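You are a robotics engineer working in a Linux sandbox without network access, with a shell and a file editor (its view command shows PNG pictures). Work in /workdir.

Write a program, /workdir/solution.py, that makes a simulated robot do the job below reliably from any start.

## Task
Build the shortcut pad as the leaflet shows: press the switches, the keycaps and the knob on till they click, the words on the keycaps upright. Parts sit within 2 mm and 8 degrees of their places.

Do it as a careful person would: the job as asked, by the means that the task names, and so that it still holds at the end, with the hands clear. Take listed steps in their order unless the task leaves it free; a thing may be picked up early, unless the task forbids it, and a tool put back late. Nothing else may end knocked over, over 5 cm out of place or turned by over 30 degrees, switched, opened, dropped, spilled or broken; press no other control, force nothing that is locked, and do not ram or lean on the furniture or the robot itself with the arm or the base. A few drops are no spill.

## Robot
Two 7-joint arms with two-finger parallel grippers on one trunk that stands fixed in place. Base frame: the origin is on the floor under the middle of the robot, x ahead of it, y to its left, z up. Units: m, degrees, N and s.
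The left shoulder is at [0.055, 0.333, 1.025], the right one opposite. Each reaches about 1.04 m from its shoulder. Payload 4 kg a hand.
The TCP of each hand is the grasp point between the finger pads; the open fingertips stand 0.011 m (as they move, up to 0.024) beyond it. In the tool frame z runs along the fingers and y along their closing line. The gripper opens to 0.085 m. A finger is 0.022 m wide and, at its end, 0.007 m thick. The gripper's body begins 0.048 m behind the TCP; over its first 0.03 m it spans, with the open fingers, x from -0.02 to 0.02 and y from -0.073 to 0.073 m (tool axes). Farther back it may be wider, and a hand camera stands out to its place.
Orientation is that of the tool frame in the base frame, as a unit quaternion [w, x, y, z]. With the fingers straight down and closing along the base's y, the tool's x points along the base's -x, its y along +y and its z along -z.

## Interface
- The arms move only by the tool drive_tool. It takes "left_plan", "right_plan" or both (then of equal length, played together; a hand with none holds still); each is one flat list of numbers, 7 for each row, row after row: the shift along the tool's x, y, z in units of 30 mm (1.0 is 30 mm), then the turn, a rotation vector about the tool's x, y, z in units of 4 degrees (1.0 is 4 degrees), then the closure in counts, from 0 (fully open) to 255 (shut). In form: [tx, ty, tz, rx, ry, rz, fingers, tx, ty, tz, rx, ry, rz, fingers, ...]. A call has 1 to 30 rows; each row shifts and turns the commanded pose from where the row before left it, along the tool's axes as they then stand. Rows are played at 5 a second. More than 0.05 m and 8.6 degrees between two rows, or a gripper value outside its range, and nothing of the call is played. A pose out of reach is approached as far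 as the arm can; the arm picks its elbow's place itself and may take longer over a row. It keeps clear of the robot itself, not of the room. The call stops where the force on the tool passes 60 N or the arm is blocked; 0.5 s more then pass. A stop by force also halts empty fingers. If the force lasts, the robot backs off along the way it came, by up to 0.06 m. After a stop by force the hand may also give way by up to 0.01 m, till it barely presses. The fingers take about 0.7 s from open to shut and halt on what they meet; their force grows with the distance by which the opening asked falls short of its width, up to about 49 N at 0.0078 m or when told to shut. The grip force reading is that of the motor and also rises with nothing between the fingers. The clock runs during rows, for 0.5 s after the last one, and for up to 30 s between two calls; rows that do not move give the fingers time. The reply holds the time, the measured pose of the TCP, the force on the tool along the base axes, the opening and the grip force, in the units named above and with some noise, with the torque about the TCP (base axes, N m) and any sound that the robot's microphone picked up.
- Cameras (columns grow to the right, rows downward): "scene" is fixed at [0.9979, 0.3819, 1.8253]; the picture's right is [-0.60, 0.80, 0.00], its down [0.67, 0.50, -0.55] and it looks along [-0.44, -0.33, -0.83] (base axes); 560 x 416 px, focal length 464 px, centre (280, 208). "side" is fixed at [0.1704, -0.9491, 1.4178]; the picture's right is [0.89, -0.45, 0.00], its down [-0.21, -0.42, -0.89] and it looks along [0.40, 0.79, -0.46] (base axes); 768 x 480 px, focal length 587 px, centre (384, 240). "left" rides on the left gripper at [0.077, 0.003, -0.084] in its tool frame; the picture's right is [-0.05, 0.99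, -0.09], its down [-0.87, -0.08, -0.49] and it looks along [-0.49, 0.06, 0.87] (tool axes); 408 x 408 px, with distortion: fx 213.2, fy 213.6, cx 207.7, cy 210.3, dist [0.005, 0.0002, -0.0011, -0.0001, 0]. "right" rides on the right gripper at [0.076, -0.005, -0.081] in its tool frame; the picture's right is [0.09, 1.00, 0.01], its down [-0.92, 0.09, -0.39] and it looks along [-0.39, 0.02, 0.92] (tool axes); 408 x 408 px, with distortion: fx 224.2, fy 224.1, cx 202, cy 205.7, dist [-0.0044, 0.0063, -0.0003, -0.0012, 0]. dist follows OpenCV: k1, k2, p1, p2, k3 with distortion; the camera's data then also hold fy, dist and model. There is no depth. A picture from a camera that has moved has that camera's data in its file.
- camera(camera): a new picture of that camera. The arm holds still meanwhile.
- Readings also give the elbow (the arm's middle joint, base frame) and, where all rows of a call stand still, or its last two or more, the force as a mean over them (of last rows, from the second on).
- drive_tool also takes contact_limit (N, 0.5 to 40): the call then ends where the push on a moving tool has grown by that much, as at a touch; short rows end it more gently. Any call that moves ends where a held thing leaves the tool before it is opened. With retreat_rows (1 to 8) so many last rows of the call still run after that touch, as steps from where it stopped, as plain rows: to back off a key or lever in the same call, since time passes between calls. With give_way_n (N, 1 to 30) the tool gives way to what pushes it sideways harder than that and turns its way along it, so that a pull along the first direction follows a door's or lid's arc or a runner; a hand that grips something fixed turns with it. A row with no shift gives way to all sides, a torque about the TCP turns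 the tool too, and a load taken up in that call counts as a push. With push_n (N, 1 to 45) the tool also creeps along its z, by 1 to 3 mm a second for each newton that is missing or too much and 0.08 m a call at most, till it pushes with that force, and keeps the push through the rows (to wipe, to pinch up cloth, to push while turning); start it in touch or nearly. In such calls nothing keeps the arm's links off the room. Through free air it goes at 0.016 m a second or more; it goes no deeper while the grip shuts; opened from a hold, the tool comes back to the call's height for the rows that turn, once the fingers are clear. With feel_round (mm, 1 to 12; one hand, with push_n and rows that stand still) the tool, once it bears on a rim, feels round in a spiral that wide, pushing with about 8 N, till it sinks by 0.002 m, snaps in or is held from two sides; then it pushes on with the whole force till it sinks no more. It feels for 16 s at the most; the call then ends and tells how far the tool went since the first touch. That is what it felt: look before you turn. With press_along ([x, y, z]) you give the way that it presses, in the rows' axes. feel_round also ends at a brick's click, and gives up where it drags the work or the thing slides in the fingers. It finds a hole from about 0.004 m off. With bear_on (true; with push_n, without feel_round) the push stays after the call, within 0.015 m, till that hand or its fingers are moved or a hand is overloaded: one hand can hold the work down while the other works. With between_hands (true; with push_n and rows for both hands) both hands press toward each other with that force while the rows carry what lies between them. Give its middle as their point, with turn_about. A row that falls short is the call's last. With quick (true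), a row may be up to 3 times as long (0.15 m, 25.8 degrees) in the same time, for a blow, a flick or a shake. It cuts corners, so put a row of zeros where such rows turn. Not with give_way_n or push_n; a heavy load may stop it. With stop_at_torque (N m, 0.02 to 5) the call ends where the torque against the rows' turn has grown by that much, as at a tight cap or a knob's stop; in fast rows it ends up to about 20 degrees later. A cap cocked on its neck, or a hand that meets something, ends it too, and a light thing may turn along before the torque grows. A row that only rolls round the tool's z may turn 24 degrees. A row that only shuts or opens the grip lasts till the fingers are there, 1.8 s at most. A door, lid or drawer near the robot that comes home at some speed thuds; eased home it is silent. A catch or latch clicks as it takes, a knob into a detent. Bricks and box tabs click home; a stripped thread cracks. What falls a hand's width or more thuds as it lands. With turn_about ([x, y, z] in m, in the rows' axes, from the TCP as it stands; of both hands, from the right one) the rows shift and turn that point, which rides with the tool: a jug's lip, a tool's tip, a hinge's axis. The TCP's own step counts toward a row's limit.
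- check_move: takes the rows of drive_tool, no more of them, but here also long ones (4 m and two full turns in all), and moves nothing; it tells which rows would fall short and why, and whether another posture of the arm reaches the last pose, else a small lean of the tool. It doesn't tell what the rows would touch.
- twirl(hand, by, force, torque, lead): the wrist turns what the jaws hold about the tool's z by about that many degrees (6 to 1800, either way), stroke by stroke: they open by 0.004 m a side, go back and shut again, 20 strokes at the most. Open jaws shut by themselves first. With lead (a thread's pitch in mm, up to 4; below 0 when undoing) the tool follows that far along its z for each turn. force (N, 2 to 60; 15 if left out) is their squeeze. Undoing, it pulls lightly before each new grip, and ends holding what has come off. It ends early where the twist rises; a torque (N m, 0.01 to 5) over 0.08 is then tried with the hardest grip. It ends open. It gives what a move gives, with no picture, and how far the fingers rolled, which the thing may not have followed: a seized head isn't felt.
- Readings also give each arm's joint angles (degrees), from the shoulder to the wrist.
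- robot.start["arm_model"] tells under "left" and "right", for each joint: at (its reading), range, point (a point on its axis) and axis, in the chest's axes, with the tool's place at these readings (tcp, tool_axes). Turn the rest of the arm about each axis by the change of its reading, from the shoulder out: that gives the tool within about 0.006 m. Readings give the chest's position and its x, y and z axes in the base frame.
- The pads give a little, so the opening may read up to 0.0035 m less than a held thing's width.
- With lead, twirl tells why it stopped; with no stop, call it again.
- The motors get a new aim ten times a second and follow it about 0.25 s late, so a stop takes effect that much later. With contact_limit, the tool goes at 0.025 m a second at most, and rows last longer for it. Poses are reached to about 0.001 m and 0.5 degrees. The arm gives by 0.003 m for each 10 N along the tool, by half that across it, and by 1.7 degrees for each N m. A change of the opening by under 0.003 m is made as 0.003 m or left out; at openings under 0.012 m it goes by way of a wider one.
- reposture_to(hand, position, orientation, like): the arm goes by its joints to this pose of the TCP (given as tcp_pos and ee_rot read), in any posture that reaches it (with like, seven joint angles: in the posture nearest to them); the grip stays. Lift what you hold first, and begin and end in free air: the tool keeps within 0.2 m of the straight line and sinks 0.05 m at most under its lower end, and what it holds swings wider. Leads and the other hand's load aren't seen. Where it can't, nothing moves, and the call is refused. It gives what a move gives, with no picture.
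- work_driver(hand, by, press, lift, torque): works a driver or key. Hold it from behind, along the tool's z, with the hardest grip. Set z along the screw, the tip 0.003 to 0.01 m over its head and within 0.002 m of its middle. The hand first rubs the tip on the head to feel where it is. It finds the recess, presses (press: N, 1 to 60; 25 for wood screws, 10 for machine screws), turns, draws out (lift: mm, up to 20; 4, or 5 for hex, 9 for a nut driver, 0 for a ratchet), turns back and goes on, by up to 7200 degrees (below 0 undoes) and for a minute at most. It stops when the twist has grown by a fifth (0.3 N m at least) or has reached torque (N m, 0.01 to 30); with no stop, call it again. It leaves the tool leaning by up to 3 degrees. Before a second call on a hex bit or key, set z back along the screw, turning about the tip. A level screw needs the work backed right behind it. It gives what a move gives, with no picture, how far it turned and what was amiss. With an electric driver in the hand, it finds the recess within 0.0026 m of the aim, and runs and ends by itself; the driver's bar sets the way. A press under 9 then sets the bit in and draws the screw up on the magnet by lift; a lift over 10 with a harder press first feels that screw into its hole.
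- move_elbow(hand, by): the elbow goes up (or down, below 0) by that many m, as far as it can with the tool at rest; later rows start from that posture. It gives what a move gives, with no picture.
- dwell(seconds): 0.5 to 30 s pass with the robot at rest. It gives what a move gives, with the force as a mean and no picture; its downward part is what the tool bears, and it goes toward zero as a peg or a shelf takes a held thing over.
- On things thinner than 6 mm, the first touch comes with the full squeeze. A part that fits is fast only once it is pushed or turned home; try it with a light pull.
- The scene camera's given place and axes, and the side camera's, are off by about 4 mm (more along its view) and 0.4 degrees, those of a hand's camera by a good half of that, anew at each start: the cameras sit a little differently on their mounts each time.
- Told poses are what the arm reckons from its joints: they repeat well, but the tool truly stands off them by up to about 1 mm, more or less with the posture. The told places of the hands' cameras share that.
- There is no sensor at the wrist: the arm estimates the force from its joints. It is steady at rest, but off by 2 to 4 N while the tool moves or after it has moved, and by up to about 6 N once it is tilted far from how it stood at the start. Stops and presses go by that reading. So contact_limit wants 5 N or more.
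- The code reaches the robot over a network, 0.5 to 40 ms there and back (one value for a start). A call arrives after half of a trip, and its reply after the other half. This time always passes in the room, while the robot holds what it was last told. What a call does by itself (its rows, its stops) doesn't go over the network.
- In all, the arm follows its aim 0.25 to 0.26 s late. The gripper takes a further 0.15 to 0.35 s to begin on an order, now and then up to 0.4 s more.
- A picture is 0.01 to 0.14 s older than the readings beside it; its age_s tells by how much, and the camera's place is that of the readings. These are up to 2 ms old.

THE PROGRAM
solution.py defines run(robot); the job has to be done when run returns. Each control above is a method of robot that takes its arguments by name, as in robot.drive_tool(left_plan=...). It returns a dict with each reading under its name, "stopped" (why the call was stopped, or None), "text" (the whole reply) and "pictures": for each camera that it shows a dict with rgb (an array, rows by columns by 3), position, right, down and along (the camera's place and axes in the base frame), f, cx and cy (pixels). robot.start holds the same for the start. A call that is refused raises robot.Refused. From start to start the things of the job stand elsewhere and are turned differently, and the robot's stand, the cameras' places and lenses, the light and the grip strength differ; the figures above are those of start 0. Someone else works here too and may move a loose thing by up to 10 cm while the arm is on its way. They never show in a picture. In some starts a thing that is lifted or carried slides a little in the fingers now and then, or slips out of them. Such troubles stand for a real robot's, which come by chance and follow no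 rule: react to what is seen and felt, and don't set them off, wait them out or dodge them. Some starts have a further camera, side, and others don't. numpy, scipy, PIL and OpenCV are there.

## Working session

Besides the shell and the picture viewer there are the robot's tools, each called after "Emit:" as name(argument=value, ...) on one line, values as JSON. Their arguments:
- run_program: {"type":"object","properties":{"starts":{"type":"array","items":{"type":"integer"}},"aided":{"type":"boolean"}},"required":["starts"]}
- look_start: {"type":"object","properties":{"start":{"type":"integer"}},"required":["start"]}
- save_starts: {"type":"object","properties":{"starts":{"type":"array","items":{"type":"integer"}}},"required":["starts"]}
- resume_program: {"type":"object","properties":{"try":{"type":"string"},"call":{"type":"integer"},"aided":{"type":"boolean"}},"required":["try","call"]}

Start 0 reads:
time: 0.0
left_tcp_pos: [0.3702, 0.2732, 1.1419]
left_ee_rot: [0.002, 0.0, 1.0, 0.0]
left_ft_force: [0.0, 0.0, 0.0]
left_torque: [0.0, 0.0, 0.0]
left_opening: 0.0853
left_grasp_force: 0.2
left_joint angles: [-57.3, 26.6, -103.1, 87.4, 26.2, 98.1, 136.6]
left_elbow: [0.1471, 0.4911, 1.4041]
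right_tcp_pos: [0.3714, -0.059, 1.1686]
right_ee_rot: [0.0, 0.0, 1.0, 0.0]
right_ft_force: [0.0, 0.0, 0.0]
right_torque: [0.0, 0.0, 0.0]
right_opening: 0.0853
right_grasp_force: 0.1
right_joint angles: [39.8, 14.0, -1.5, 67.7, 0.4, 98.2, 138.8]
right_elbow: [0.142, -0.2689, 1.433]
chest position: [-0.0001, 0.0002, 1.0247]
chest axes: [[1.0, 0.0, 0.0], [0.0, 1.0, 0.0], [0.0, 0.0, 1.0]]
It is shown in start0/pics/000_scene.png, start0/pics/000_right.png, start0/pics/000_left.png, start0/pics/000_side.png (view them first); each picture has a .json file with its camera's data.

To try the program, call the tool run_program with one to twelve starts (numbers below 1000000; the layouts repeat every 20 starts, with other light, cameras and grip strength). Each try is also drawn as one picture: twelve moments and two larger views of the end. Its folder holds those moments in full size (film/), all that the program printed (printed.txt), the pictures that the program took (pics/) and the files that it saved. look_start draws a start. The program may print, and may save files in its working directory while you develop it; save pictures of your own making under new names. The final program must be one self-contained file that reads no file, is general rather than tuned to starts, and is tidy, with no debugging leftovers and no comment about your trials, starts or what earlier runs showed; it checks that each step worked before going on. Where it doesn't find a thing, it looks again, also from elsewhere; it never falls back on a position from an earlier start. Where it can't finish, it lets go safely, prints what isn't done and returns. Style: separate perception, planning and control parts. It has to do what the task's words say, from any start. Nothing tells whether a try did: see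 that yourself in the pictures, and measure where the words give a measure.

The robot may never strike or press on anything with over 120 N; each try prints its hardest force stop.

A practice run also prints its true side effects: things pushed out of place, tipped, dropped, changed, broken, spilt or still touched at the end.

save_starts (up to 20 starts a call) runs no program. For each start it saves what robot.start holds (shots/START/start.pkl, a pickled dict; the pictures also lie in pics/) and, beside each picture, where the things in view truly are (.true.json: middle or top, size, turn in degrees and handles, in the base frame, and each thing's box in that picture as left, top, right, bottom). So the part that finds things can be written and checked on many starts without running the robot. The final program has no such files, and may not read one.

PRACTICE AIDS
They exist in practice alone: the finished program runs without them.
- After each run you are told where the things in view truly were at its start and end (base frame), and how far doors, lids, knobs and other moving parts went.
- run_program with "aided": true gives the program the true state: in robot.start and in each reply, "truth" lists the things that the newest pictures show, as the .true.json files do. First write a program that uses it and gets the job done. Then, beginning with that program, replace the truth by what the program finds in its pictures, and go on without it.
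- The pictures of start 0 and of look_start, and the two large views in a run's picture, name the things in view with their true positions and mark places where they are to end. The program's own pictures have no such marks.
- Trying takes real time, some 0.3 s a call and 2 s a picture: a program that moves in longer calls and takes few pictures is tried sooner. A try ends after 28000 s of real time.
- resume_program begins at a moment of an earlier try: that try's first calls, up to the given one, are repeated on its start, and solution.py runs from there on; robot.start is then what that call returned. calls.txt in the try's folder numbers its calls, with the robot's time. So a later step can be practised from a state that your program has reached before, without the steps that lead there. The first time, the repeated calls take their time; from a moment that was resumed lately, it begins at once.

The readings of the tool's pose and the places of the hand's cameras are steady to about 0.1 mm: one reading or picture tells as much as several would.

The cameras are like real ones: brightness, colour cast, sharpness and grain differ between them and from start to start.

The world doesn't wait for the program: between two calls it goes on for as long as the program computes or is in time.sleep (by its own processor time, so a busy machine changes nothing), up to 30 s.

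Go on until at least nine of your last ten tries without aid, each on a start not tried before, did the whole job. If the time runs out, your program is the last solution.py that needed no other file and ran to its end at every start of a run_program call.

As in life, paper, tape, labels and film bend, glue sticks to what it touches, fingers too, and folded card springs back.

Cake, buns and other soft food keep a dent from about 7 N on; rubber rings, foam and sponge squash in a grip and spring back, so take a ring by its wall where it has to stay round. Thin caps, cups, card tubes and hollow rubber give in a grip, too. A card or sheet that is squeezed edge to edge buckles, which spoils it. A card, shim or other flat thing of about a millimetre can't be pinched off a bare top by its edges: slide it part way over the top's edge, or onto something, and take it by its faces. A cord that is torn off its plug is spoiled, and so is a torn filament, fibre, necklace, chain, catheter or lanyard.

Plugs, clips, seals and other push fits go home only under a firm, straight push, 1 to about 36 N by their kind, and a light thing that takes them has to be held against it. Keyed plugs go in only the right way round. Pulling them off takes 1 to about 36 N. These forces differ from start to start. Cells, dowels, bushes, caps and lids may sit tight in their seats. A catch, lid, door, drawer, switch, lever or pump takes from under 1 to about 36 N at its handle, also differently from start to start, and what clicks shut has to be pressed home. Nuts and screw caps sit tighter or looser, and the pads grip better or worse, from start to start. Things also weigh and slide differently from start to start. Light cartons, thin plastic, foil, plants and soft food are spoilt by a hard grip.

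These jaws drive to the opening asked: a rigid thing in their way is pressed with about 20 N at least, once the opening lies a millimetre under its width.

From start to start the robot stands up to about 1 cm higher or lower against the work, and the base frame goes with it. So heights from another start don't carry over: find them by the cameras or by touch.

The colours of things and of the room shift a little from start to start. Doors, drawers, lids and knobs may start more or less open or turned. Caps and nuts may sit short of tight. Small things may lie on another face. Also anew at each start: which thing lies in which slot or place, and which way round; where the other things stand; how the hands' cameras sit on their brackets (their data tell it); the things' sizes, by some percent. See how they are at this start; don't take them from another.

```bash
cd /workdir; ls -laR . | head -60; cat start0/pics/*.json; nproc; free -g; python3 -c "import cv2, scipy, numpy; print(cv2.__version__, scipy.__version__, numpy.__version__)"
```

```text
.:
total 16
drwxr-xr-x  4 agent agent 4096 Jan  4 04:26 .
drwxr-xr-x 22 root  root  4096 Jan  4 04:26 ..
drwxr-xr-x  2 agent agent 4096 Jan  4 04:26 pics
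drwxr-xr-x  3 agent agent 4096 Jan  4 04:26 start0

./pics:
total 8
drwxr-xr-x 2 agent agent 4096 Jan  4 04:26 .
drwxr-xr-x 4 agent agent 4096 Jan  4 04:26 ..

./start0:
total 12
drwxr-xr-x 3 agent agent 4096 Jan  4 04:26 .
drwxr-xr-x 4 agent agent 4096 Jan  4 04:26 ..
drwxr-xr-x 2 agent agent 4096 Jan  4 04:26 pics

./start0/pics:
total 1488
drwxr-xr-x 2 agent agent   4096 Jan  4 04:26 .
drwxr-xr-x 3 agent agent   4096 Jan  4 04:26 ..
-rw-r--r-- 1 agent agent    274 Jan  1  1970 000_left.json
-rw-r--r-- 1 agent agent 236222 Jan  1  1970 000_left.png
-rw-r--r-- 1 agent agent    278 Jan  1  1970 000_right.json
-rw-r--r-- 1 agent agent 232322 Jan  1  1970 000_right.png
-rw-r--r-- 1 agent agent    197 Jan  1  1970 000_scene.json
-rw-r--r-- 1 agent agent 396653 Jan  1  1970 000_scene.png
-rw-r--r-- 1 agent agent    199 Jan  1  1970 000_side.json
-rw-r--r-- 1 agent agent 627957 Jan  1  1970 000_side.png
{"position": [0.2917, 0.277, 1.225], "right": [0.0444, 0.9947, 0.0928], "down": [0.8664, -0.0846, 0.4922], "along": [0.4974, 0.0586, -0.8655], "f": 213.2, "cx": 207.7, "cy": 210.3, "fy": 213.6, "dist": [0.005, 0.0002, -0.0011, -0.0001, 0], "model": "radial", "age_s": 0.108}{"position": [0.2951, -0.0658, 1.2481], "right": [-0.0903, 0.9959, -0.0125], "down": [0.9152, 0.0879, 0.3932], "along": [0.3927, 0.0241, -0.9193], "f": 224.2, "cx": 202.0, "cy": 205.7, "fy": 224.1, "dist": [-0.0044, 0.0063, -0.0003, -0.0012, 0], "model": "radial", "age_s": 0.1}{"position": [0.9979, 0.3819, 1.8253], "right": [-0.6022, 0.7983, 0.0], "down": [0.6658, 0.5022, -0.5518], "along": [-0.4405, -0.3323, -0.834], "f": 464.0, "cx": 280.0, "cy": 208.0, "age_s": 0.101}{"position": [0.1704, -0.9491, 1.4178], "right": [0.8943, -0.4474, 0.0], "down": [-0.2079, -0.4155, -0.8855], "along": [0.3962, 0.7919, -0.4646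], "f": 587.4, "cx": 384.0, "cy": 240.0, "age_s": 0.101}2
               total        used        free      shared  buff/cache   available
Mem:               3           0           3           0           0           3
Swap:              0           0           0
4.12.0 1.16.1 2.3.5
```

View /workdir/start0/pics/000_scene.png

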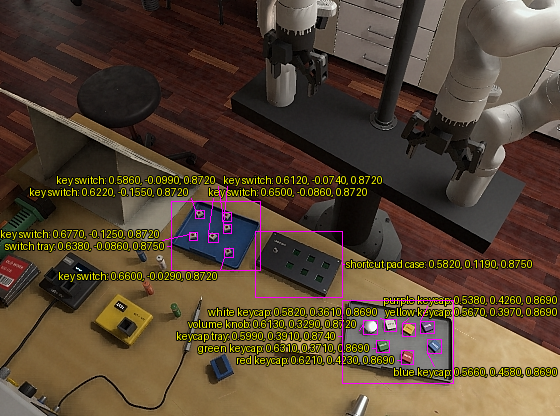

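View /workdir/start0/pics/000_right.png

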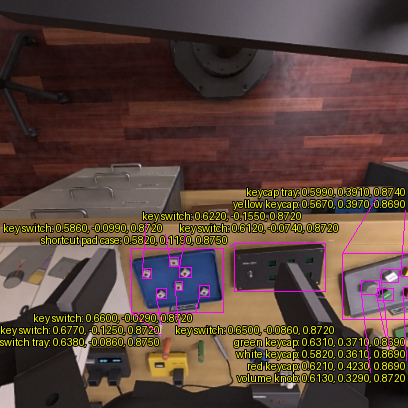

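View /workdir/start0/pics/000_left.png

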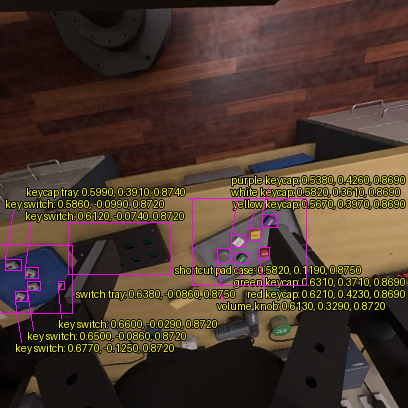

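View /workdir/start0/pics/000_side.png

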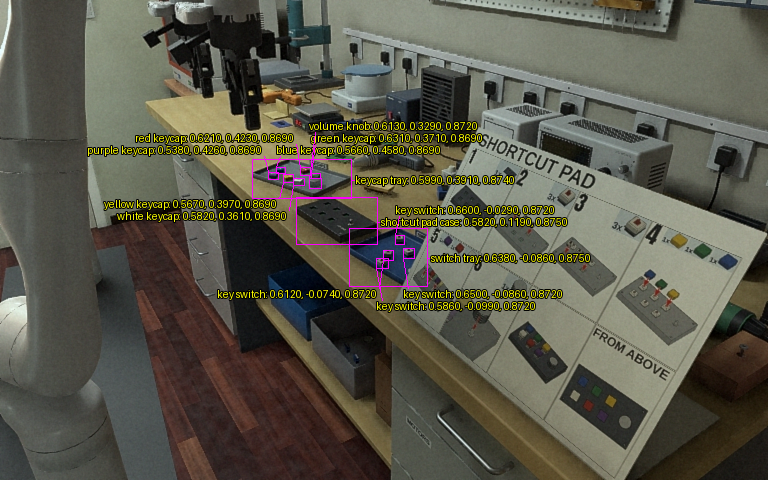

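Emit:
save_starts(starts=[0,1,2,3,4,5,6,7,8,9,10,11,12,13,14,15,16,17,18,19])

```text
shots/0: start.pkl, pics/000_scene.true.json, pics/000_right.true.json, pics/000_left.true.json, pics/000_side.true.json
shots/1: start.pkl, pics/000_scene.true.json, pics/000_right.true.json, pics/000_left.true.json, pics/000_side.true.json
shots/2: start.pkl, pics/000_scene.true.json, pics/000_right.true.json, pics/000_left.true.json, pics/000_side.true.json
shots/3: start.pkl, pics/000_scene.true.json, pics/000_right.true.json, pics/000_left.true.json, pics/000_side.true.json
shots/4: start.pkl, pics/000_scene.true.json, pics/000_right.true.json, pics/000_left.true.json, pics/000_side.true.json
shots/5: start.pkl, pics/000_scene.true.json, pics/000_right.true.json, pics/000_left.true.json, pics/000_side.true.json
shots/6: start.pkl, pics/000_scene.true.json, pics/000_right.true.json, pics/000_left.true.json, pics/000_side.true.json
shots/7: start.pkl, pics/000_scene.true.json, pics/000_right.true.json, pics/000_left.true.json, pics/000_side.true.json
shots/8: start.pkl, pics/000_scene.true.json, pics/000_right.true.json, pics/000_left.true.json, pics/000_side.true.json
shots/9: start.pkl, pics/000_scene.true.json, pics/000_right.true.json, pics/000_left.true.json, pics/000_side.true.json
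shots/10: start.pkl, pics/000_scene.true.json, pics/000_right.true.json, pics/000_left.true.json, pics/000_side.true.json
shots/11: start.pkl, pics/000_scene.true.json, pics/000_right.true.json, pics/000_left.true.json, pics/000_side.true.json
shots/12: start.pkl, pics/000_scene.true.json, pics/000_right.true.json, pics/000_left.true.json, pics/000_side.true.json
shots/13: start.pkl, pics/000_scene.true.json, pics/000_right.true.json, pics/000_left.true.json, pics/000_side.true.json
shots/14: start.pkl, pics/000_scene.true.json, pics/000_right.true.json, pics/000_left.true.json, pics/000_side.true.json
shots/15: start.pkl, pics/000_scene.true.json, pics/000_right.true.json, pics/000_left.true.json, pics/000_side.true.json
shots/16: start.pkl, pics/000_scene.true.json, pics/000_right.true.json, pics/000_left.true.json, pics/000_side.true.json
shots/17: start.pkl, pics/000_scene.true.json, pics/000_right.true.json, pics/000_left.true.json, pics/000_side.true.json
shots/18: start.pkl, pics/000_scene.true.json, pics/000_right.true.json, pics/000_left.true.json, pics/000_side.true.json
shots/19: start.pkl, pics/000_scene.true.json, pics/000_right.true.json, pics/000_left.true.json, pics/000_side.true.json
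```

```bash
cd /workdir; ls -R shots/0 shots/1; cat shots/0/pics/000_scene.true.json; echo; cat shots/0/pics/000_side.true.json | head -c 1500; python3 - <<'E'
import pickle
d=pickle.load(open('shots/0/start.pkl','rb'))
for k,v in d.items():
    if k=='pictures':
        for c,p in v.items(): print(c,{kk:(vv if kk!='rgb' else vv.shape) for kk,vv in p.items()})
    else: print(k,':',v)
E
```

```text
shots/0:
pics
start.pkl

shots/0/pics:
000_left.json
000_left.png
000_left.true.json
000_right.json
000_right.png
000_right.true.json
000_scene.json
000_scene.png
000_scene.true.json
000_side.json
000_side.png
000_side.true.json

shots/1:
pics
start.pkl

shots/1/pics:
000_left.json
000_left.png
000_left.true.json
000_right.json
000_right.png
000_right.true.json
000_scene.json
000_scene.png
000_scene.true.json
000_side.json
000_side.png
000_side.true.json
{"time_s": 0.0, "things": [{"name": "shortcut pad case", "centre": [0.582, 0.119, 0.875], "size": [0.176, 0.094, 0.032], "yaw": -79.0, "tilt": 0, "foot_top_z": [0.859, 0.891], "box": [255, 231, 342, 297]}, {"name": "key switch", "centre": [0.66, -0.029, 0.872], "size": [0.017, 0.017, 0.017], "yaw": -116.0, "tilt": 0, "foot_top_z": [0.864, 0.881], "box": [224, 248, 233, 257]}, {"name": "key switch", "centre": [0.65, -0.086, 0.872], "size": [0.017, 0.017, 0.017], "yaw": -177.0, "tilt": 0, "foot_top_z": [0.864, 0.881], "box": [208, 233, 218, 242]}, {"name": "key switch", "centre": [0.677, -0.125, 0.872], "size": [0.017, 0.017, 0.017], "yaw": -42.0, "tilt": 0, "foot_top_z": [0.864, 0.881], "box": [189, 232, 197, 240]}, {"name": "key switch", "centre": [0.612, -0.074, 0.872], "size": [0.017, 0.017, 0.017], "yaw": -35.0, "tilt": 0, "foot_top_z": [0.864, 0.881], "box": [223, 224, 231, 233]}, {"name": "key switch", "centre": [0.586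, -0.099, 0.872], "size": [0.017, 0.017, 0.017], "yaw": -81.0, "tilt": 0, "foot_top_z": [0.864, 0.881], "box": [222, 212, 231, 221]}, {"name": "key switch", "centre": [0.622, -0.155, 0.872], "size": [0.017, 0.017, 0.017], "yaw": -106.0, "tilt": 0, "foot_top_z": [0.864, 0.881], "box": [195, 210, 204, 218]}, {"name": "blue keycap", "centre": [0.566, 0.458, 0.869], "size": [0.02, 0.02, 0.011], "yaw": -102.0, "tilt": 0, "foot_top_z": [0.863, 0.874], "box": [427, 339, 441, 353]}, {"name": "green keycap", "centre": [0.631, 0.371, 0.869], "size": [0.02, 0.02, 0.011], "yaw": 143.0, "tilt": 0, "foot_top_z": [0.863, 0.874], "box": [376, 340, 389, 352]}, {"name": "yellow keycap", "centre": [0.567, 0.397, 0.869], "size": [0.02, 0.02, 0.011], "yaw": -88.0, "tilt": 0, "foot_top_z": [0.863, 0.874], "box": [402, 323, 415, 336]}, {"name": "white keycap", "centre": [0.582, 0.361, 0.869], "size": [0.02, 0.02, 0.011], "yaw": -41.0, "tilt": 0, "foot_top_z": [0.863, 0.874], "box": [384, 319, 396, 331]}, {"name": "red keycap", "centre": [0.621, 0.423, 0.869], "size": [0.02, 0.02, 0.011], "yaw": 100.0, "tilt": 0, "foot_top_z": [0.863, 0.874], "box": [401, 350, 413, 364]}, {"name": "purple keycap", "centre": [0.538, 0.426, 0.869], "size": [0.02, 0.02, 0.011], "yaw": 147.0, "tilt": 0, "foot_top_z": [0.863, 0.874], "box": [420, 321, 434, 333]}, {"name": "volume knob", "centre": [0.613, 0.329, 0.872], "size": [0.027, 0.027, 0.017], "yaw": 114.0, "tilt": 0, "foot_top_z": [0.863, 0.88], "box": [363, 320, 377, 334]}, {"name": "keycap tray", "centre": [0.599, 0.391, 0.874], "size": [0.223, 0.137, 0.03], "yaw": -64.0, "tilt": 0, "foot_top_z": [0.859, 0.889], "box": [342, 300, 453, 383]}, {"name": "switch tray", "centre": [0.638, -0.086, 0.875], "size": [0.176, 0.135, 0.03], "yaw": -75.0, "tilt": 0, "foot_top_z":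 [0.859, 0.89], "box": [171, 201, 260, 270]}]}
{"time_s": 0.0, "things": [{"name": "shortcut pad case", "centre": [0.582, 0.119, 0.875], "size": [0.176, 0.094, 0.032], "yaw": -79.0, "tilt": 0, "foot_top_z": [0.859, 0.891], "box": [296, 197, 377, 244]}, {"name": "key switch", "centre": [0.66, -0.029, 0.872], "size": [0.017, 0.017, 0.017], "yaw": -116.0, "tilt": 0, "foot_top_z": [0.864, 0.881], "box": [395, 235, 404, 244]}, {"name": "key switch", "centre": [0.65, -0.086, 0.872], "size": [0.017, 0.017, 0.017], "yaw": -177.0, "tilt": 0, "foot_top_z": [0.864, 0.881], "box": [403, 248, 414, 258]}, {"name": "key switch", "centre": [0.677, -0.125, 0.872], "size": [0.017, 0.017, 0.017], "yaw": -42.0, "tilt": 0, "foot_top_z": [0.864, 0.881]}, {"name": "key switch", "centre": [0.612, -0.074, 0.872], "size": [0.017, 0.017, 0.017], "yaw": -35.0, "tilt": 0, "foot_top_z": [0.864, 0.881], "box": [383, 250, 393, 260]}, {"name": "key switch", "centre": [0.586, -0.099, 0.872], "size": [0.017, 0.017, 0.017], "yaw": -81.0, "tilt": 0, "foot_top_z": [0.864, 0.881], "box": [376, 258, 388, 268]}, {"name": "key switch", "centre": [0.622, -0.155, 0.872], "size": [0.017, 0.017, 0.017], "yaw": -106.0, "tilt": 0, "foot_top_z": [0.864, 0.881]}, {"name": "blue keycap", "centre": [0.566, 0.458, 0.869], "size": [0.02, 0.02, 0.011], "yaw": -102.0, "tilt": 0, "foot_top_z": [0.863, 0.874], "box": [276, 167, 285, 173]}, {"name": "green keycap", "centre": [0.631, 0.371, 0.869], "size": [0.02, 0.02, 0.011], "yaw": 143.0, "tilt": 0, "foot_top_z": [0.863, 0.874],stopped : None
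text : time: 0.0
left_tcp_pos: [0.3702, 0.2732, 1.1419]
left_ee_rot: [0.002, 0.0, 1.0, 0.0]
left_ft_force: [0.0, 0.0, 0.0]
left_torque: [0.0, 0.0, 0.0]
left_opening: 0.0853
left_grasp_force: 0.2
left_joint angles: [-57.3, 26.6, -103.1, 87.4, 26.2, 98.1, 136.6]
left_elbow: [0.1471, 0.4911, 1.4041]
right_tcp_pos: [0.3714, -0.059, 1.1686]
right_ee_rot: [0.0, 0.0, 1.0, 0.0]
right_ft_force: [0.0, 0.0, 0.0]
right_torque: [0.0, 0.0, 0.0]
right_opening: 0.0853
right_grasp_force: 0.1
right_joint angles: [39.8, 14.0, -1.5, 67.7, 0.4, 98.2, 138.8]
right_elbow: [0.142, -0.2689, 1.433]
chest position: [-0.0001, 0.0002, 1.0247]
chest axes: [[1.0, 0.0, 0.0], [0.0, 1.0, 0.0], [0.0, 0.0, 1.0]]
time : 0.0
left_tcp_pos : [0.3702, 0.2732, 1.1419]
left_ee_rot : [0.002, 0.0, 1.0, 0.0]
left_ft_force : [0.0, 0.0, 0.0]
left_torque : [0.0, 0.0, 0.0]
left_opening : 0.0853
left_grasp_force : 0.2
left_joint angles : [-57.3, 26.6, -103.1, 87.4, 26.2, 98.1, 136.6]
left_elbow : [0.1471, 0.4911, 1.4041]
right_tcp_pos : [0.3714, -0.059, 1.1686]
right_ee_rot : [0.0, 0.0, 1.0, 0.0]
right_ft_force : [0.0, 0.0, 0.0]
right_torque : [0.0, 0.0, 0.0]
right_opening : 0.0853
right_grasp_force : 0.1
right_joint angles : [39.8, 14.0, -1.5, 67.7, 0.4, 98.2, 138.8]
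right_elbow : [0.142, -0.2689, 1.433]
chest position : [-0.0001, 0.0002, 1.0247]
chest axes : [[1.0, 0.0, 0.0], [0.0, 1.0, 0.0], [0.0, 0.0, 1.0]]
scene {'position': array([0.9979, 0.3819, 1.8253]), 'right': array([-0.6022,  0.7983,  0.    ]), 'down': array([ 0.6658,  0.5022, -0.5518]), 'along': array([-0.4405, -0.3323, -0.834 ]), 'f': 464.0, 'cx': 280.0, 'cy': 208.0, 'age_s': 0.101, 'rgb': (416, 560, 3)}
right {'position': array([ 0.2951, -0.0658,  1.2481]), 'right': array([-0.0903,  0.9959, -0.0125]), 'down': array([0.9152, 0.0879, 0.3932]), 'along': array([ 0.3927,  0.0241, -0.9193]), 'f': 224.2, 'cx': 202.0, 'cy': 205.7, 'fy': 224.1, 'dist': array([-0.0044,  0.0063, -0.0003, -0.0012,  0.    ]), 'model': 'radial', 'age_s': 0.1, 'rgb': (408, 408, 3)}
left {'position': array([0.2917, 0.277 , 1.225 ]), 'right': array([0.0444, 0.9947, 0.0928]), 'down': array([ 0.8664, -0.0846,  0.4922]), 'along': array([ 0.4974,  0.0586, -0.8655]), 'f': 213.2, 'cx': 207.7, 'cy': 210.3, 'fy': 213.6, 'dist': array([ 0.005 ,  0.0002, -0.0011, -0.0001,  0.    ]), 'model': 'radial', 'age_s': 0.108, 'rgb': (408, 408, 3)}
side {'position': array([ 0.1704, -0.9491,  1.4178]), 'right': array([ 0.8943, -0.4474,  0.    ]), 'down': array([-0.2079, -0.4155, -0.8855]), 'along': array([ 0.3962,  0.7919, -0.4646]), 'f': 587.4, 'cx': 384.0, 'cy': 240.0, 'age_s': 0.101, 'rgb': (480, 768, 3)}
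arm_model : {'left': {'at': [-57.31, 26.56, -103.15, 87.38, 26.22, 98.09, 136.65], 'range': [[-175.0, 175.0], [-126.0, 126.0], [-175.0, 175.0], [2.0, 145.0], [-175.0, 175.0], [-117.0, 117.0], [-175.0, 175.0]], 'point': [[0.06, 0.33, -0.1284], [0.0555, 0.3329, 0.0], [0.1009, 0.4155, 0.1882], [0.1475, 0.4908, 0.3791], [0.2933, 0.3453, 0.4116], [0.3695, 0.2732, 0.4267], [0.3698, 0.2731, 0.2592]], 'axis': [[0.0, 0.0, -1.0], [-0.8416, 0.5402, 0.0], [0.2415, 0.3762, 0.8945], [0.6619, 0.6102, -0.4354], [0.7199, -0.6793, 0.1425], [0.6861, 0.7275, 0.0023], [0.0029, 0.0004, -1.0]], 'slides': [False, False, False, False, False, False, False], 'tcp': [0.3702, 0.2732, 0.1172], 'tool_axes': [[-1.0, -0.0006, -0.0029], [-0.0006, 1.0, 0.0004], [0.0029, 0.0004, -1.0]]}, 'right': {'at': [39.79, 14.03, -1.5, 67.71, 0.37, 98.25, 138.8], 'range': [[-175.0, 175.0], [-126.0, 126.0], [-175.0, 175.0], [2.0, 145.0], [-175.0, 175.0], [-117.0, 117.0], [-175.0, 175.0]], 'point': [[0.06, -0.33, -0.1284], [0.0634, -0.3341, 0.0], [0.1067, -0.3064, 0.2041], [0.1417, -0.269, 0.4083], [0.2927, -0.1284, 0.4383], [0.3715, -0.0592, 0.4535], [0.3714, -0.059, 0.286]], 'axis': [[0.0, 0.0, 1.0], [-0.6399, 0.7684, 0.0], [-0.1863, -0.1551, -0.9702], [-0.6592, 0.7519, 0.0063], [-0.7448, -0.6517, -0.1438], [-0.6585, 0.7526, -0.0001], [-0.0003, -0.0001, 1.0]], 'slides': [False, False, False, False, False, False, False], 'tcp': [0.3715, -0.059, 0.144], 'tool_axes': [[-1.0, 0.0002, -0.0003], [0.0002, 1.0, 0.0001], [0.0003, 0.0001, -1.0]]}}
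```

```bash
cd /workdir; python3 - <<'E'
import pickle, json, cv2, numpy as np, os
for s in range(20):
    d=pickle.load(open(f'shots/{s}/start.pkl','rb'))
    th={}
    for c in d['pictures']:
        t=json.load(open(f'shots/{s}/pics/000_{c}.true.json'))['things']
        for x in t: th[(x['name'],tuple(x['centre']))]=x
    print(s, list(d['pictures']), np.round(d['left_tcp_pos'],2), np.round(d['right_tcp_pos'],2), np.round(d['pictures']['scene']['position'],2), d['pictures']['scene']['rgb'].shape)
    for k,x in th.items():
        if 'tray' in k[0] or 'case' in k[0] or 'knob' in k[0]: print('   ',x['name'],x['centre'],x['size'],x['yaw'],x['tilt'],x['foot_top_z'])
    print('    ',[ (x['name'].split()[0],x['tilt']) for k,x in th.items() if 'tray' not in k[0] and 'case' not in k[0]])
ims=[cv2.imread(f'shots/{s}/pics/000_scene.png') for s in range(20)]
ims=[cv2.resize(i,(560,416)) for i in ims]
for k in range(0,20,6):
    l=ims[k:k+6]
    while len(l)<6: l.append(np.zeros_like(ims[0]))
    cv2.imwrite(f'pics/m{k}.png',np.vstack([np.hstack(l[:3]),np.hstack(l[3:])]))
E
```

```text
0 ['scene', 'right', 'left', 'side'] [0.37 0.27 1.14] [ 0.37 -0.06  1.17] [1.   0.38 1.83] (416, 560, 3)
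    shortcut pad case [0.582, 0.119, 0.875] [0.176, 0.094, 0.032] -79.0 0 [0.859, 0.891]
    volume knob [0.613, 0.329, 0.872] [0.027, 0.027, 0.017] 114.0 0 [0.863, 0.88]
    keycap tray [0.599, 0.391, 0.874] [0.223, 0.137, 0.03] -64.0 0 [0.859, 0.889]
    switch tray [0.638, -0.086, 0.875] [0.176, 0.135, 0.03] -75.0 0 [0.859, 0.89]
     [('key', 0), ('key', 0), ('key', 0), ('key', 0), ('key', 0), ('key', 0), ('blue', 0), ('green', 0), ('yellow', 0), ('white', 0), ('red', 0), ('purple', 0), ('volume', 0)]
1 ['scene', 'right', 'left', 'side'] [0.34 0.16 1.19] [ 0.36 -0.12  1.17] [ 0.54 -0.26  2.04] (416, 560, 3)
    shortcut pad case [0.647, 0.02, 0.866] [0.176, 0.094, 0.032] -67.0 0 [0.85, 0.882]
    volume knob [0.57, 0.196, 0.862] [0.027, 0.027, 0.017] 63.0 0 [0.854, 0.871]
    keycap tray [0.559, 0.247, 0.864] [0.248, 0.129, 0.028] -72.0 0 [0.85, 0.878]
     [('key', 0), ('key', 0), ('key', 0), ('key', 0), ('key', 0), ('key', 0), ('blue', 0), ('green', 0), ('yellow', 0), ('white', 0), ('red', 0), ('purple', 0), ('volume', 0)]
2 ['scene', 'right', 'left', 'side'] [0.38 0.25 1.14] [ 0.45 -0.1   1.12] [ 0.34 -1.05  1.22] (416, 560, 3)
    shortcut pad case [0.627, 0.136, 0.869] [0.176, 0.094, 0.032] -76.0 0 [0.853, 0.885]
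    volume knob [0.618, 0.304, 0.865] [0.027, 0.027, 0.017] -76.0 0 [0.857, 0.874]
    switch tray [0.691, -0.074, 0.868] [0.195, 0.129, 0.03] -82.0 0 [0.853, 0.882]
    keycap tray [0.6, 0.375, 0.868] [0.234, 0.129, 0.03] -76.0 0 [0.853, 0.883]
     [('key', 0), ('key', 0), ('key', 0), ('key', 0), ('key', 0), ('key', 0), ('blue', 0), ('green', 0), ('yellow', 0), ('white', 0), ('red', 0), ('purple', 0), ('volume', 0)]
3 ['scene', 'right', 'left', 'side'] [0.54 0.06 1.13] [ 0.46 -0.38  1.13] [ 0.03 -0.01  1.51] (416, 560, 3)
    shortcut pad case [0.63, -0.137, 0.875] [0.176, 0.094, 0.032] -92.0 0 [0.859, 0.891]
    volume knob [0.671, 0.015, 0.872] [0.027, 0.027, 0.017] -144.0 0 [0.864, 0.881]
    keycap tray [0.694, 0.085, 0.875] [0.233, 0.132, 0.032] -97.0 0 [0.859, 0.892]
    switch tray [0.612, -0.369, 0.875] [0.181, 0.127, 0.032] -123.0 0 [0.859, 0.891]
     [('key', 0), ('key', 0), ('key', 0), ('key', 0), ('key', 0), ('key', 0), ('blue', 0), ('green', 0), ('yellow', 0), ('white', 0), ('red', 0), ('purple', 0), ('volume', 0)]
4 ['scene', 'right', 'left', 'side'] [0.36 0.11 1.16] [ 0.41 -0.21  1.11] [0.34 0.67 1.35] (416, 560, 3)
    shortcut pad case [0.513, -0.049, 0.877] [0.176, 0.094, 0.032] -108.0 0 [0.861, 0.893]
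    volume knob [0.562, 0.084, 0.873] [0.027, 0.027, 0.017] 116.0 0 [0.865, 0.882]
    switch tray [0.543, -0.262, 0.877] [0.191, 0.129, 0.032] -86.0 0 [0.861, 0.893]
     [('key', 0), ('key', 0), ('key', 0), ('key', 0), ('key', 0), ('key', 0), ('blue', 0), ('green', 0), ('yellow', 0), ('white', 0), ('red', 0), ('purple', 0), ('volume', 0), ('rechargeable', 0)]
5 ['scene', 'right', 'left', 'side'] [0.4  0.23 1.15] [ 0.47 -0.57  1.13] [ 0.11 -0.9   1.37] (416, 560, 3)
    shortcut pad case [0.68, 0.149, 0.873] [0.176, 0.094, 0.032] -81.0 0 [0.857, 0.889]
    volume knob [0.631, 0.294, 0.869] [0.027, 0.027, 0.017] -102.0 0 [0.861, 0.878]
    keycap tray [0.641, 0.386, 0.871] [0.251, 0.137, 0.028] -80.0 0 [0.857, 0.885]
     [('key', 0), ('key', 0), ('key', 0), ('key', 0), ('key', 0), ('key', 0), ('blue', 0), ('green', 0), ('yellow', 0), ('white', 0), ('red', 0), ('purple', 0), ('volume', 0), ('shortcut', 0)]
6 ['scene', 'right', 'left', 'side'] [0.36 0.1  1.19] [ 0.32 -0.19  1.2 ] [1.2  0.34 1.29] (416, 560, 3)
    shortcut pad case [0.6, -0.121, 0.873] [0.176, 0.094, 0.032] -96.0 0 [0.857, 0.889]
    volume knob [0.609, 0.04, 0.87] [0.027, 0.027, 0.017] 69.0 0 [0.861, 0.878]
    keycap tray [0.636, 0.106, 0.873] [0.224, 0.127, 0.03] -97.0 0 [0.857, 0.888]
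     [('key', 0), ('key', 0), ('key', 0), ('key', 0), ('key', 0), ('key', 0), ('blue', 0), ('green', 0), ('yellow', 0), ('white', 0), ('red', 0), ('purple', 0), ('volume', 0)]
7 ['scene', 'right', 'left', 'side'] [0.32 0.19 1.2 ] [ 0.44 -0.12  1.11] [0.72 0.9  1.29] (416, 560, 3)
    shortcut pad case [0.566, 0.09, 0.882] [0.176, 0.094, 0.032] -60.0 0 [0.866, 0.898]
    volume knob [0.503, 0.286, 0.879] [0.027, 0.027, 0.017] -117.0 0 [0.871, 0.888]
    switch tray [0.597, -0.117, 0.882] [0.183, 0.139, 0.031] -74.0 0 [0.866, 0.898]
     [('key', 0), ('key', 0), ('key', 0), ('key', 0), ('key', 0), ('key', 0), ('blue', 0), ('green', 0), ('yellow', 0), ('white', 0), ('red', 0), ('purple', 0), ('volume', 0), ('rechargeable', 0)]
8 ['scene', 'right', 'left', 'side'] [0.43 0.16 1.09] [ 0.35 -0.14  1.2 ] [ 0.81 -0.05  2.  ] (416, 560, 3)
    shortcut pad case [0.573, -0.033, 0.882] [0.176, 0.094, 0.032] -72.0 0 [0.866, 0.898]
    volume knob [0.592, 0.139, 0.878] [0.027, 0.027, 0.017] -152.0 0 [0.87, 0.887]
    keycap tray [0.595, 0.217, 0.88] [0.224, 0.135, 0.029] -83.0 0 [0.866, 0.895]
    switch tray [0.588, -0.247, 0.88] [0.175, 0.132, 0.028] -92.0 0 [0.866, 0.894]
     [('key', 0), ('key', 0), ('key', 0), ('key', 0), ('key', 0), ('key', 0), ('blue', 0), ('green', 0), ('yellow', 0), ('white', 0), ('red', 0), ('purple', 0), ('volume', 0)]
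9 ['scene', 'right', 'left', 'side'] [0.37 0.06 1.15] [ 0.43 -0.33  1.13] [0.14 0.67 1.32] (416, 560, 3)
    shortcut pad case [0.502, -0.108, 0.866] [0.176, 0.094, 0.032] -81.0 0 [0.85, 0.882]
    volume knob [0.567, 0.052, 0.863] [0.027, 0.027, 0.017] 28.0 0 [0.855, 0.872]
    switch tray [0.531, -0.306, 0.865] [0.173, 0.122, 0.029] -86.0 0 [0.85, 0.88]
     [('key', 0), ('key', 0), ('key', 0), ('key', 0), ('key', 0), ('key', 0), ('blue', 0), ('green', 0), ('yellow', 0), ('white', 0), ('red', 0), ('purple', 0), ('volume', 0), ('rechargeable', 0)]
10 ['scene', 'right', 'left', 'side'] [0.45 0.11 1.07] [ 0.34 -0.16  1.18] [-0.19 -0.97  1.38] (416, 560, 3)
    shortcut pad case [0.546, -0.067, 0.869] [0.176, 0.094, 0.032] -74.0 0 [0.853, 0.885]
    volume knob [0.556, 0.092, 0.865] [0.027, 0.027, 0.017] -97.0 0 [0.857, 0.874]
    keycap tray [0.567, 0.175, 0.867] [0.233, 0.137, 0.03] -86.0 0 [0.853, 0.882]
     [('key', 0), ('key', 0), ('key', 0), ('key', 0), ('key', 0), ('key', 0), ('blue', 0), ('green', 0), ('yellow', 0), ('white', 0), ('red', 0), ('purple', 0), ('volume', 0), ('sleeved', 0)]
11 ['scene', 'right', 'left', 'side'] [0.45 0.1  1.13] [ 0.4  -0.23  1.18] [-0.17  0.27  1.28] (416, 560, 3)
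    shortcut pad case [0.667, -0.127, 0.881] [0.176, 0.094, 0.032] -112.0 0 [0.865, 0.897]
    volume knob [0.641, 0.082, 0.877] [0.027, 0.027, 0.017] 72.0 0 [0.869, 0.886]
    keycap tray [0.626, 0.139, 0.879] [0.257, 0.131, 0.028] -78.0 0 [0.865, 0.893]
    switch tray [0.6, -0.333, 0.881] [0.175, 0.13, 0.032] -107.0 0 [0.865, 0.897]
     [('key', 0), ('key', 0), ('key', 0), ('key', 0), ('key', 0), ('key', 0), ('blue', 0), ('green', 0), ('yellow', 0), ('white', 0), ('red', 0), ('purple', 0), ('volume', 0)]
12 ['scene', 'right', 'left', 'side'] [0.46 0.02 1.17] [ 0.34 -0.42  1.2 ] [-0.28 -1.01  1.4 ] (416, 560, 3)
    shortcut pad case [0.57, -0.243, 0.884] [0.176, 0.094, 0.032] -130.0 0 [0.868, 0.9]
    volume knob [0.608, -0.063, 0.88] [0.027, 0.027, 0.017] 102.0 0 [0.872, 0.889]
    keycap tray [0.625, 0.021, 0.882] [0.243, 0.122, 0.028] -96.0 0 [0.868, 0.896]
    switch tray [0.505, -0.436, 0.884] [0.169, 0.141, 0.031] -117.0 0 [0.868, 0.899]
     [('key', 0), ('key', 0), ('key', 0), ('key', 0), ('key', 0), ('key', 0), ('blue', 0), ('green', 0), ('yellow', 0), ('white', 0), ('red', 0), ('purple', 0), ('volume', 0)]
13 ['scene', 'right', 'left', 'side'] [0.41 0.2  1.12] [ 0.4  -0.22  1.12] [1.07 0.26 1.75] (416, 560, 3)
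    shortcut pad case [0.627, -0.028, 0.876] [0.176, 0.094, 0.032] -74.0 0 [0.86, 0.892]
    volume knob [0.59, 0.132, 0.872] [0.027, 0.027, 0.017] -88.0 0 [0.864, 0.881]
    keycap tray [0.588, 0.207, 0.875] [0.24, 0.136, 0.03] -88.0 0 [0.86, 0.89]
    switch tray [0.652, -0.237, 0.875] [0.173, 0.121, 0.031] -94.0 0 [0.86, 0.891]
     [('key', 0), ('key', 0), ('key', 0), ('key', 0), ('key', 0), ('key', 0), ('blue', 0), ('green', 0), ('yellow', 0), ('white', 0), ('red', 0), ('purple', 0), ('volume', 0)]
14 ['scene', 'right', 'left', 'side'] [0.37 0.08 1.17] [ 0.35 -0.3   1.2 ] [-0.04 -1.05  1.53] (416, 560, 3)
    shortcut pad case [0.512, -0.106, 0.881] [0.176, 0.094, 0.032] -109.0 0 [0.865, 0.897]
    volume knob [0.499, 0.074, 0.878] [0.027, 0.027, 0.017] -50.0 0 [0.869, 0.886]
    keycap tray [0.534, 0.138, 0.881] [0.255, 0.122, 0.031] -113.0 0 [0.865, 0.896]
    switch tray [0.497, -0.332, 0.88] [0.18, 0.138, 0.03] -81.0 0 [0.865, 0.895]
     [('key', 0), ('key', 0), ('key', 0), ('key', 0), ('key', 0), ('key', 0), ('blue', 0), ('green', 0), ('yellow', 0), ('white', 0), ('red', 0), ('purple', 0), ('volume', 0)]
15 ['scene', 'right', 'left', 'side'] [ 0.46 -0.01  1.17] [ 0.42 -0.35  1.12] [ 0.64 -0.34  2.04] (416, 560, 3)
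    shortcut pad case [0.613, -0.202, 0.88] [0.176, 0.094, 0.032] -118.0 0 [0.864, 0.896]
    volume knob [0.6, -0.041, 0.877] [0.027, 0.027, 0.017] 149.0 0 [0.868, 0.885]
    switch tray [0.552, -0.414, 0.88] [0.185, 0.136, 0.031] -106.0 0 [0.865, 0.895]
    keycap tray [0.635, 0.037, 0.879] [0.227, 0.13, 0.03] -114.0 0 [0.864, 0.894]
     [('key', 0), ('key', 0), ('key', 0), ('key', 0), ('key', 0), ('key', 0), ('blue', 0), ('green', 0), ('yellow', 0), ('white', 0), ('red', 0), ('purple', 0), ('volume', 0)]
16 ['scene', 'right', 'left', 'side'] [0.33 0.18 1.18] [ 0.34 -0.54  1.16] [0.02 0.01 1.5 ] (416, 560, 3)
    shortcut pad case [0.644, 0.067, 0.872] [0.176, 0.094, 0.032] -85.0 0 [0.856, 0.888]
    volume knob [0.621, 0.23, 0.869] [0.027, 0.027, 0.017] -77.0 0 [0.86, 0.877]
    keycap tray [0.605, 0.299, 0.872] [0.226, 0.131, 0.03] -77.0 0 [0.856, 0.887]
     [('key', 0), ('key', 0), ('key', 0), ('key', 0), ('key', 0), ('key', 0), ('blue', 0), ('green', 0), ('yellow', 0), ('white', 0), ('red', 0), ('purple', 0), ('volume', 0), ('shortcut', 0)]
17 ['scene', 'right', 'left', 'side'] [0.41 0.21 1.12] [ 0.43 -0.15  1.1 ] [0.02 0.01 1.5 ] (416, 560, 3)
    shortcut pad case [0.582, 0.089, 0.868] [0.176, 0.094, 0.032] -80.0 0 [0.852, 0.884]
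    volume knob [0.577, 0.254, 0.864] [0.027, 0.027, 0.017] -80.0 0 [0.856, 0.873]
    switch tray [0.632, -0.118, 0.867] [0.183, 0.126, 0.03] -84.0 0 [0.852, 0.882]
    keycap tray [0.564, 0.326, 0.866] [0.232, 0.136, 0.029] -80.0 0 [0.852, 0.881]
     [('key', 0), ('key', 0), ('key', 0), ('key', 0), ('key', 0), ('key', 0), ('blue', 0), ('green', 0), ('yellow', 0), ('white', 0), ('red', 0), ('purple', 0), ('volume', 0)]
18 ['scene', 'right', 'left', 'side'] [0.42 0.19 1.14] [ 0.35 -0.14  1.19] [ 1.12 -1.01  1.22] (416, 560, 3)
    shortcut pad case [0.544, -0.004, 0.867] [0.176, 0.094, 0.032] -76.0 0 [0.851, 0.883]
    volume knob [0.509, 0.171, 0.864] [0.027, 0.027, 0.017] -45.0 0 [0.855, 0.872]
    keycap tray [0.512, 0.254, 0.866] [0.259, 0.126, 0.03] -85.0 0 [0.851, 0.881]
     [('key', 0), ('key', 0), ('key', 0), ('key', 0), ('key', 0), ('key', 0), ('blue', 0), ('green', 0), ('yellow', 0), ('white', 0), ('red', 0), ('purple', 0), ('volume', 0), ('sleeved', 0)]
19 ['scene', 'right', 'left', 'side'] [0.36 0.1  1.16] [ 0.41 -0.2   1.14] [ 0.87 -0.19  1.97] (416, 560, 3)
    shortcut pad case [0.591, -0.053, 0.87] [0.176, 0.094, 0.032] -108.0 0 [0.854, 0.886]
    volume knob [0.617, 0.114, 0.866] [0.027, 0.027, 0.017] 52.0 0 [0.858, 0.875]
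    switch tray [0.572, -0.27, 0.87] [0.192, 0.137, 0.032] -103.0 0 [0.854, 0.886]
     [('key', 0), ('key', 0), ('key', 0), ('key', 0), ('key', 0), ('key', 0), ('blue', 0), ('green', 0), ('yellow', 0), ('white', 0), ('red', 0), ('purple', 0), ('volume', 0), ('rechargeable', 0)]
```

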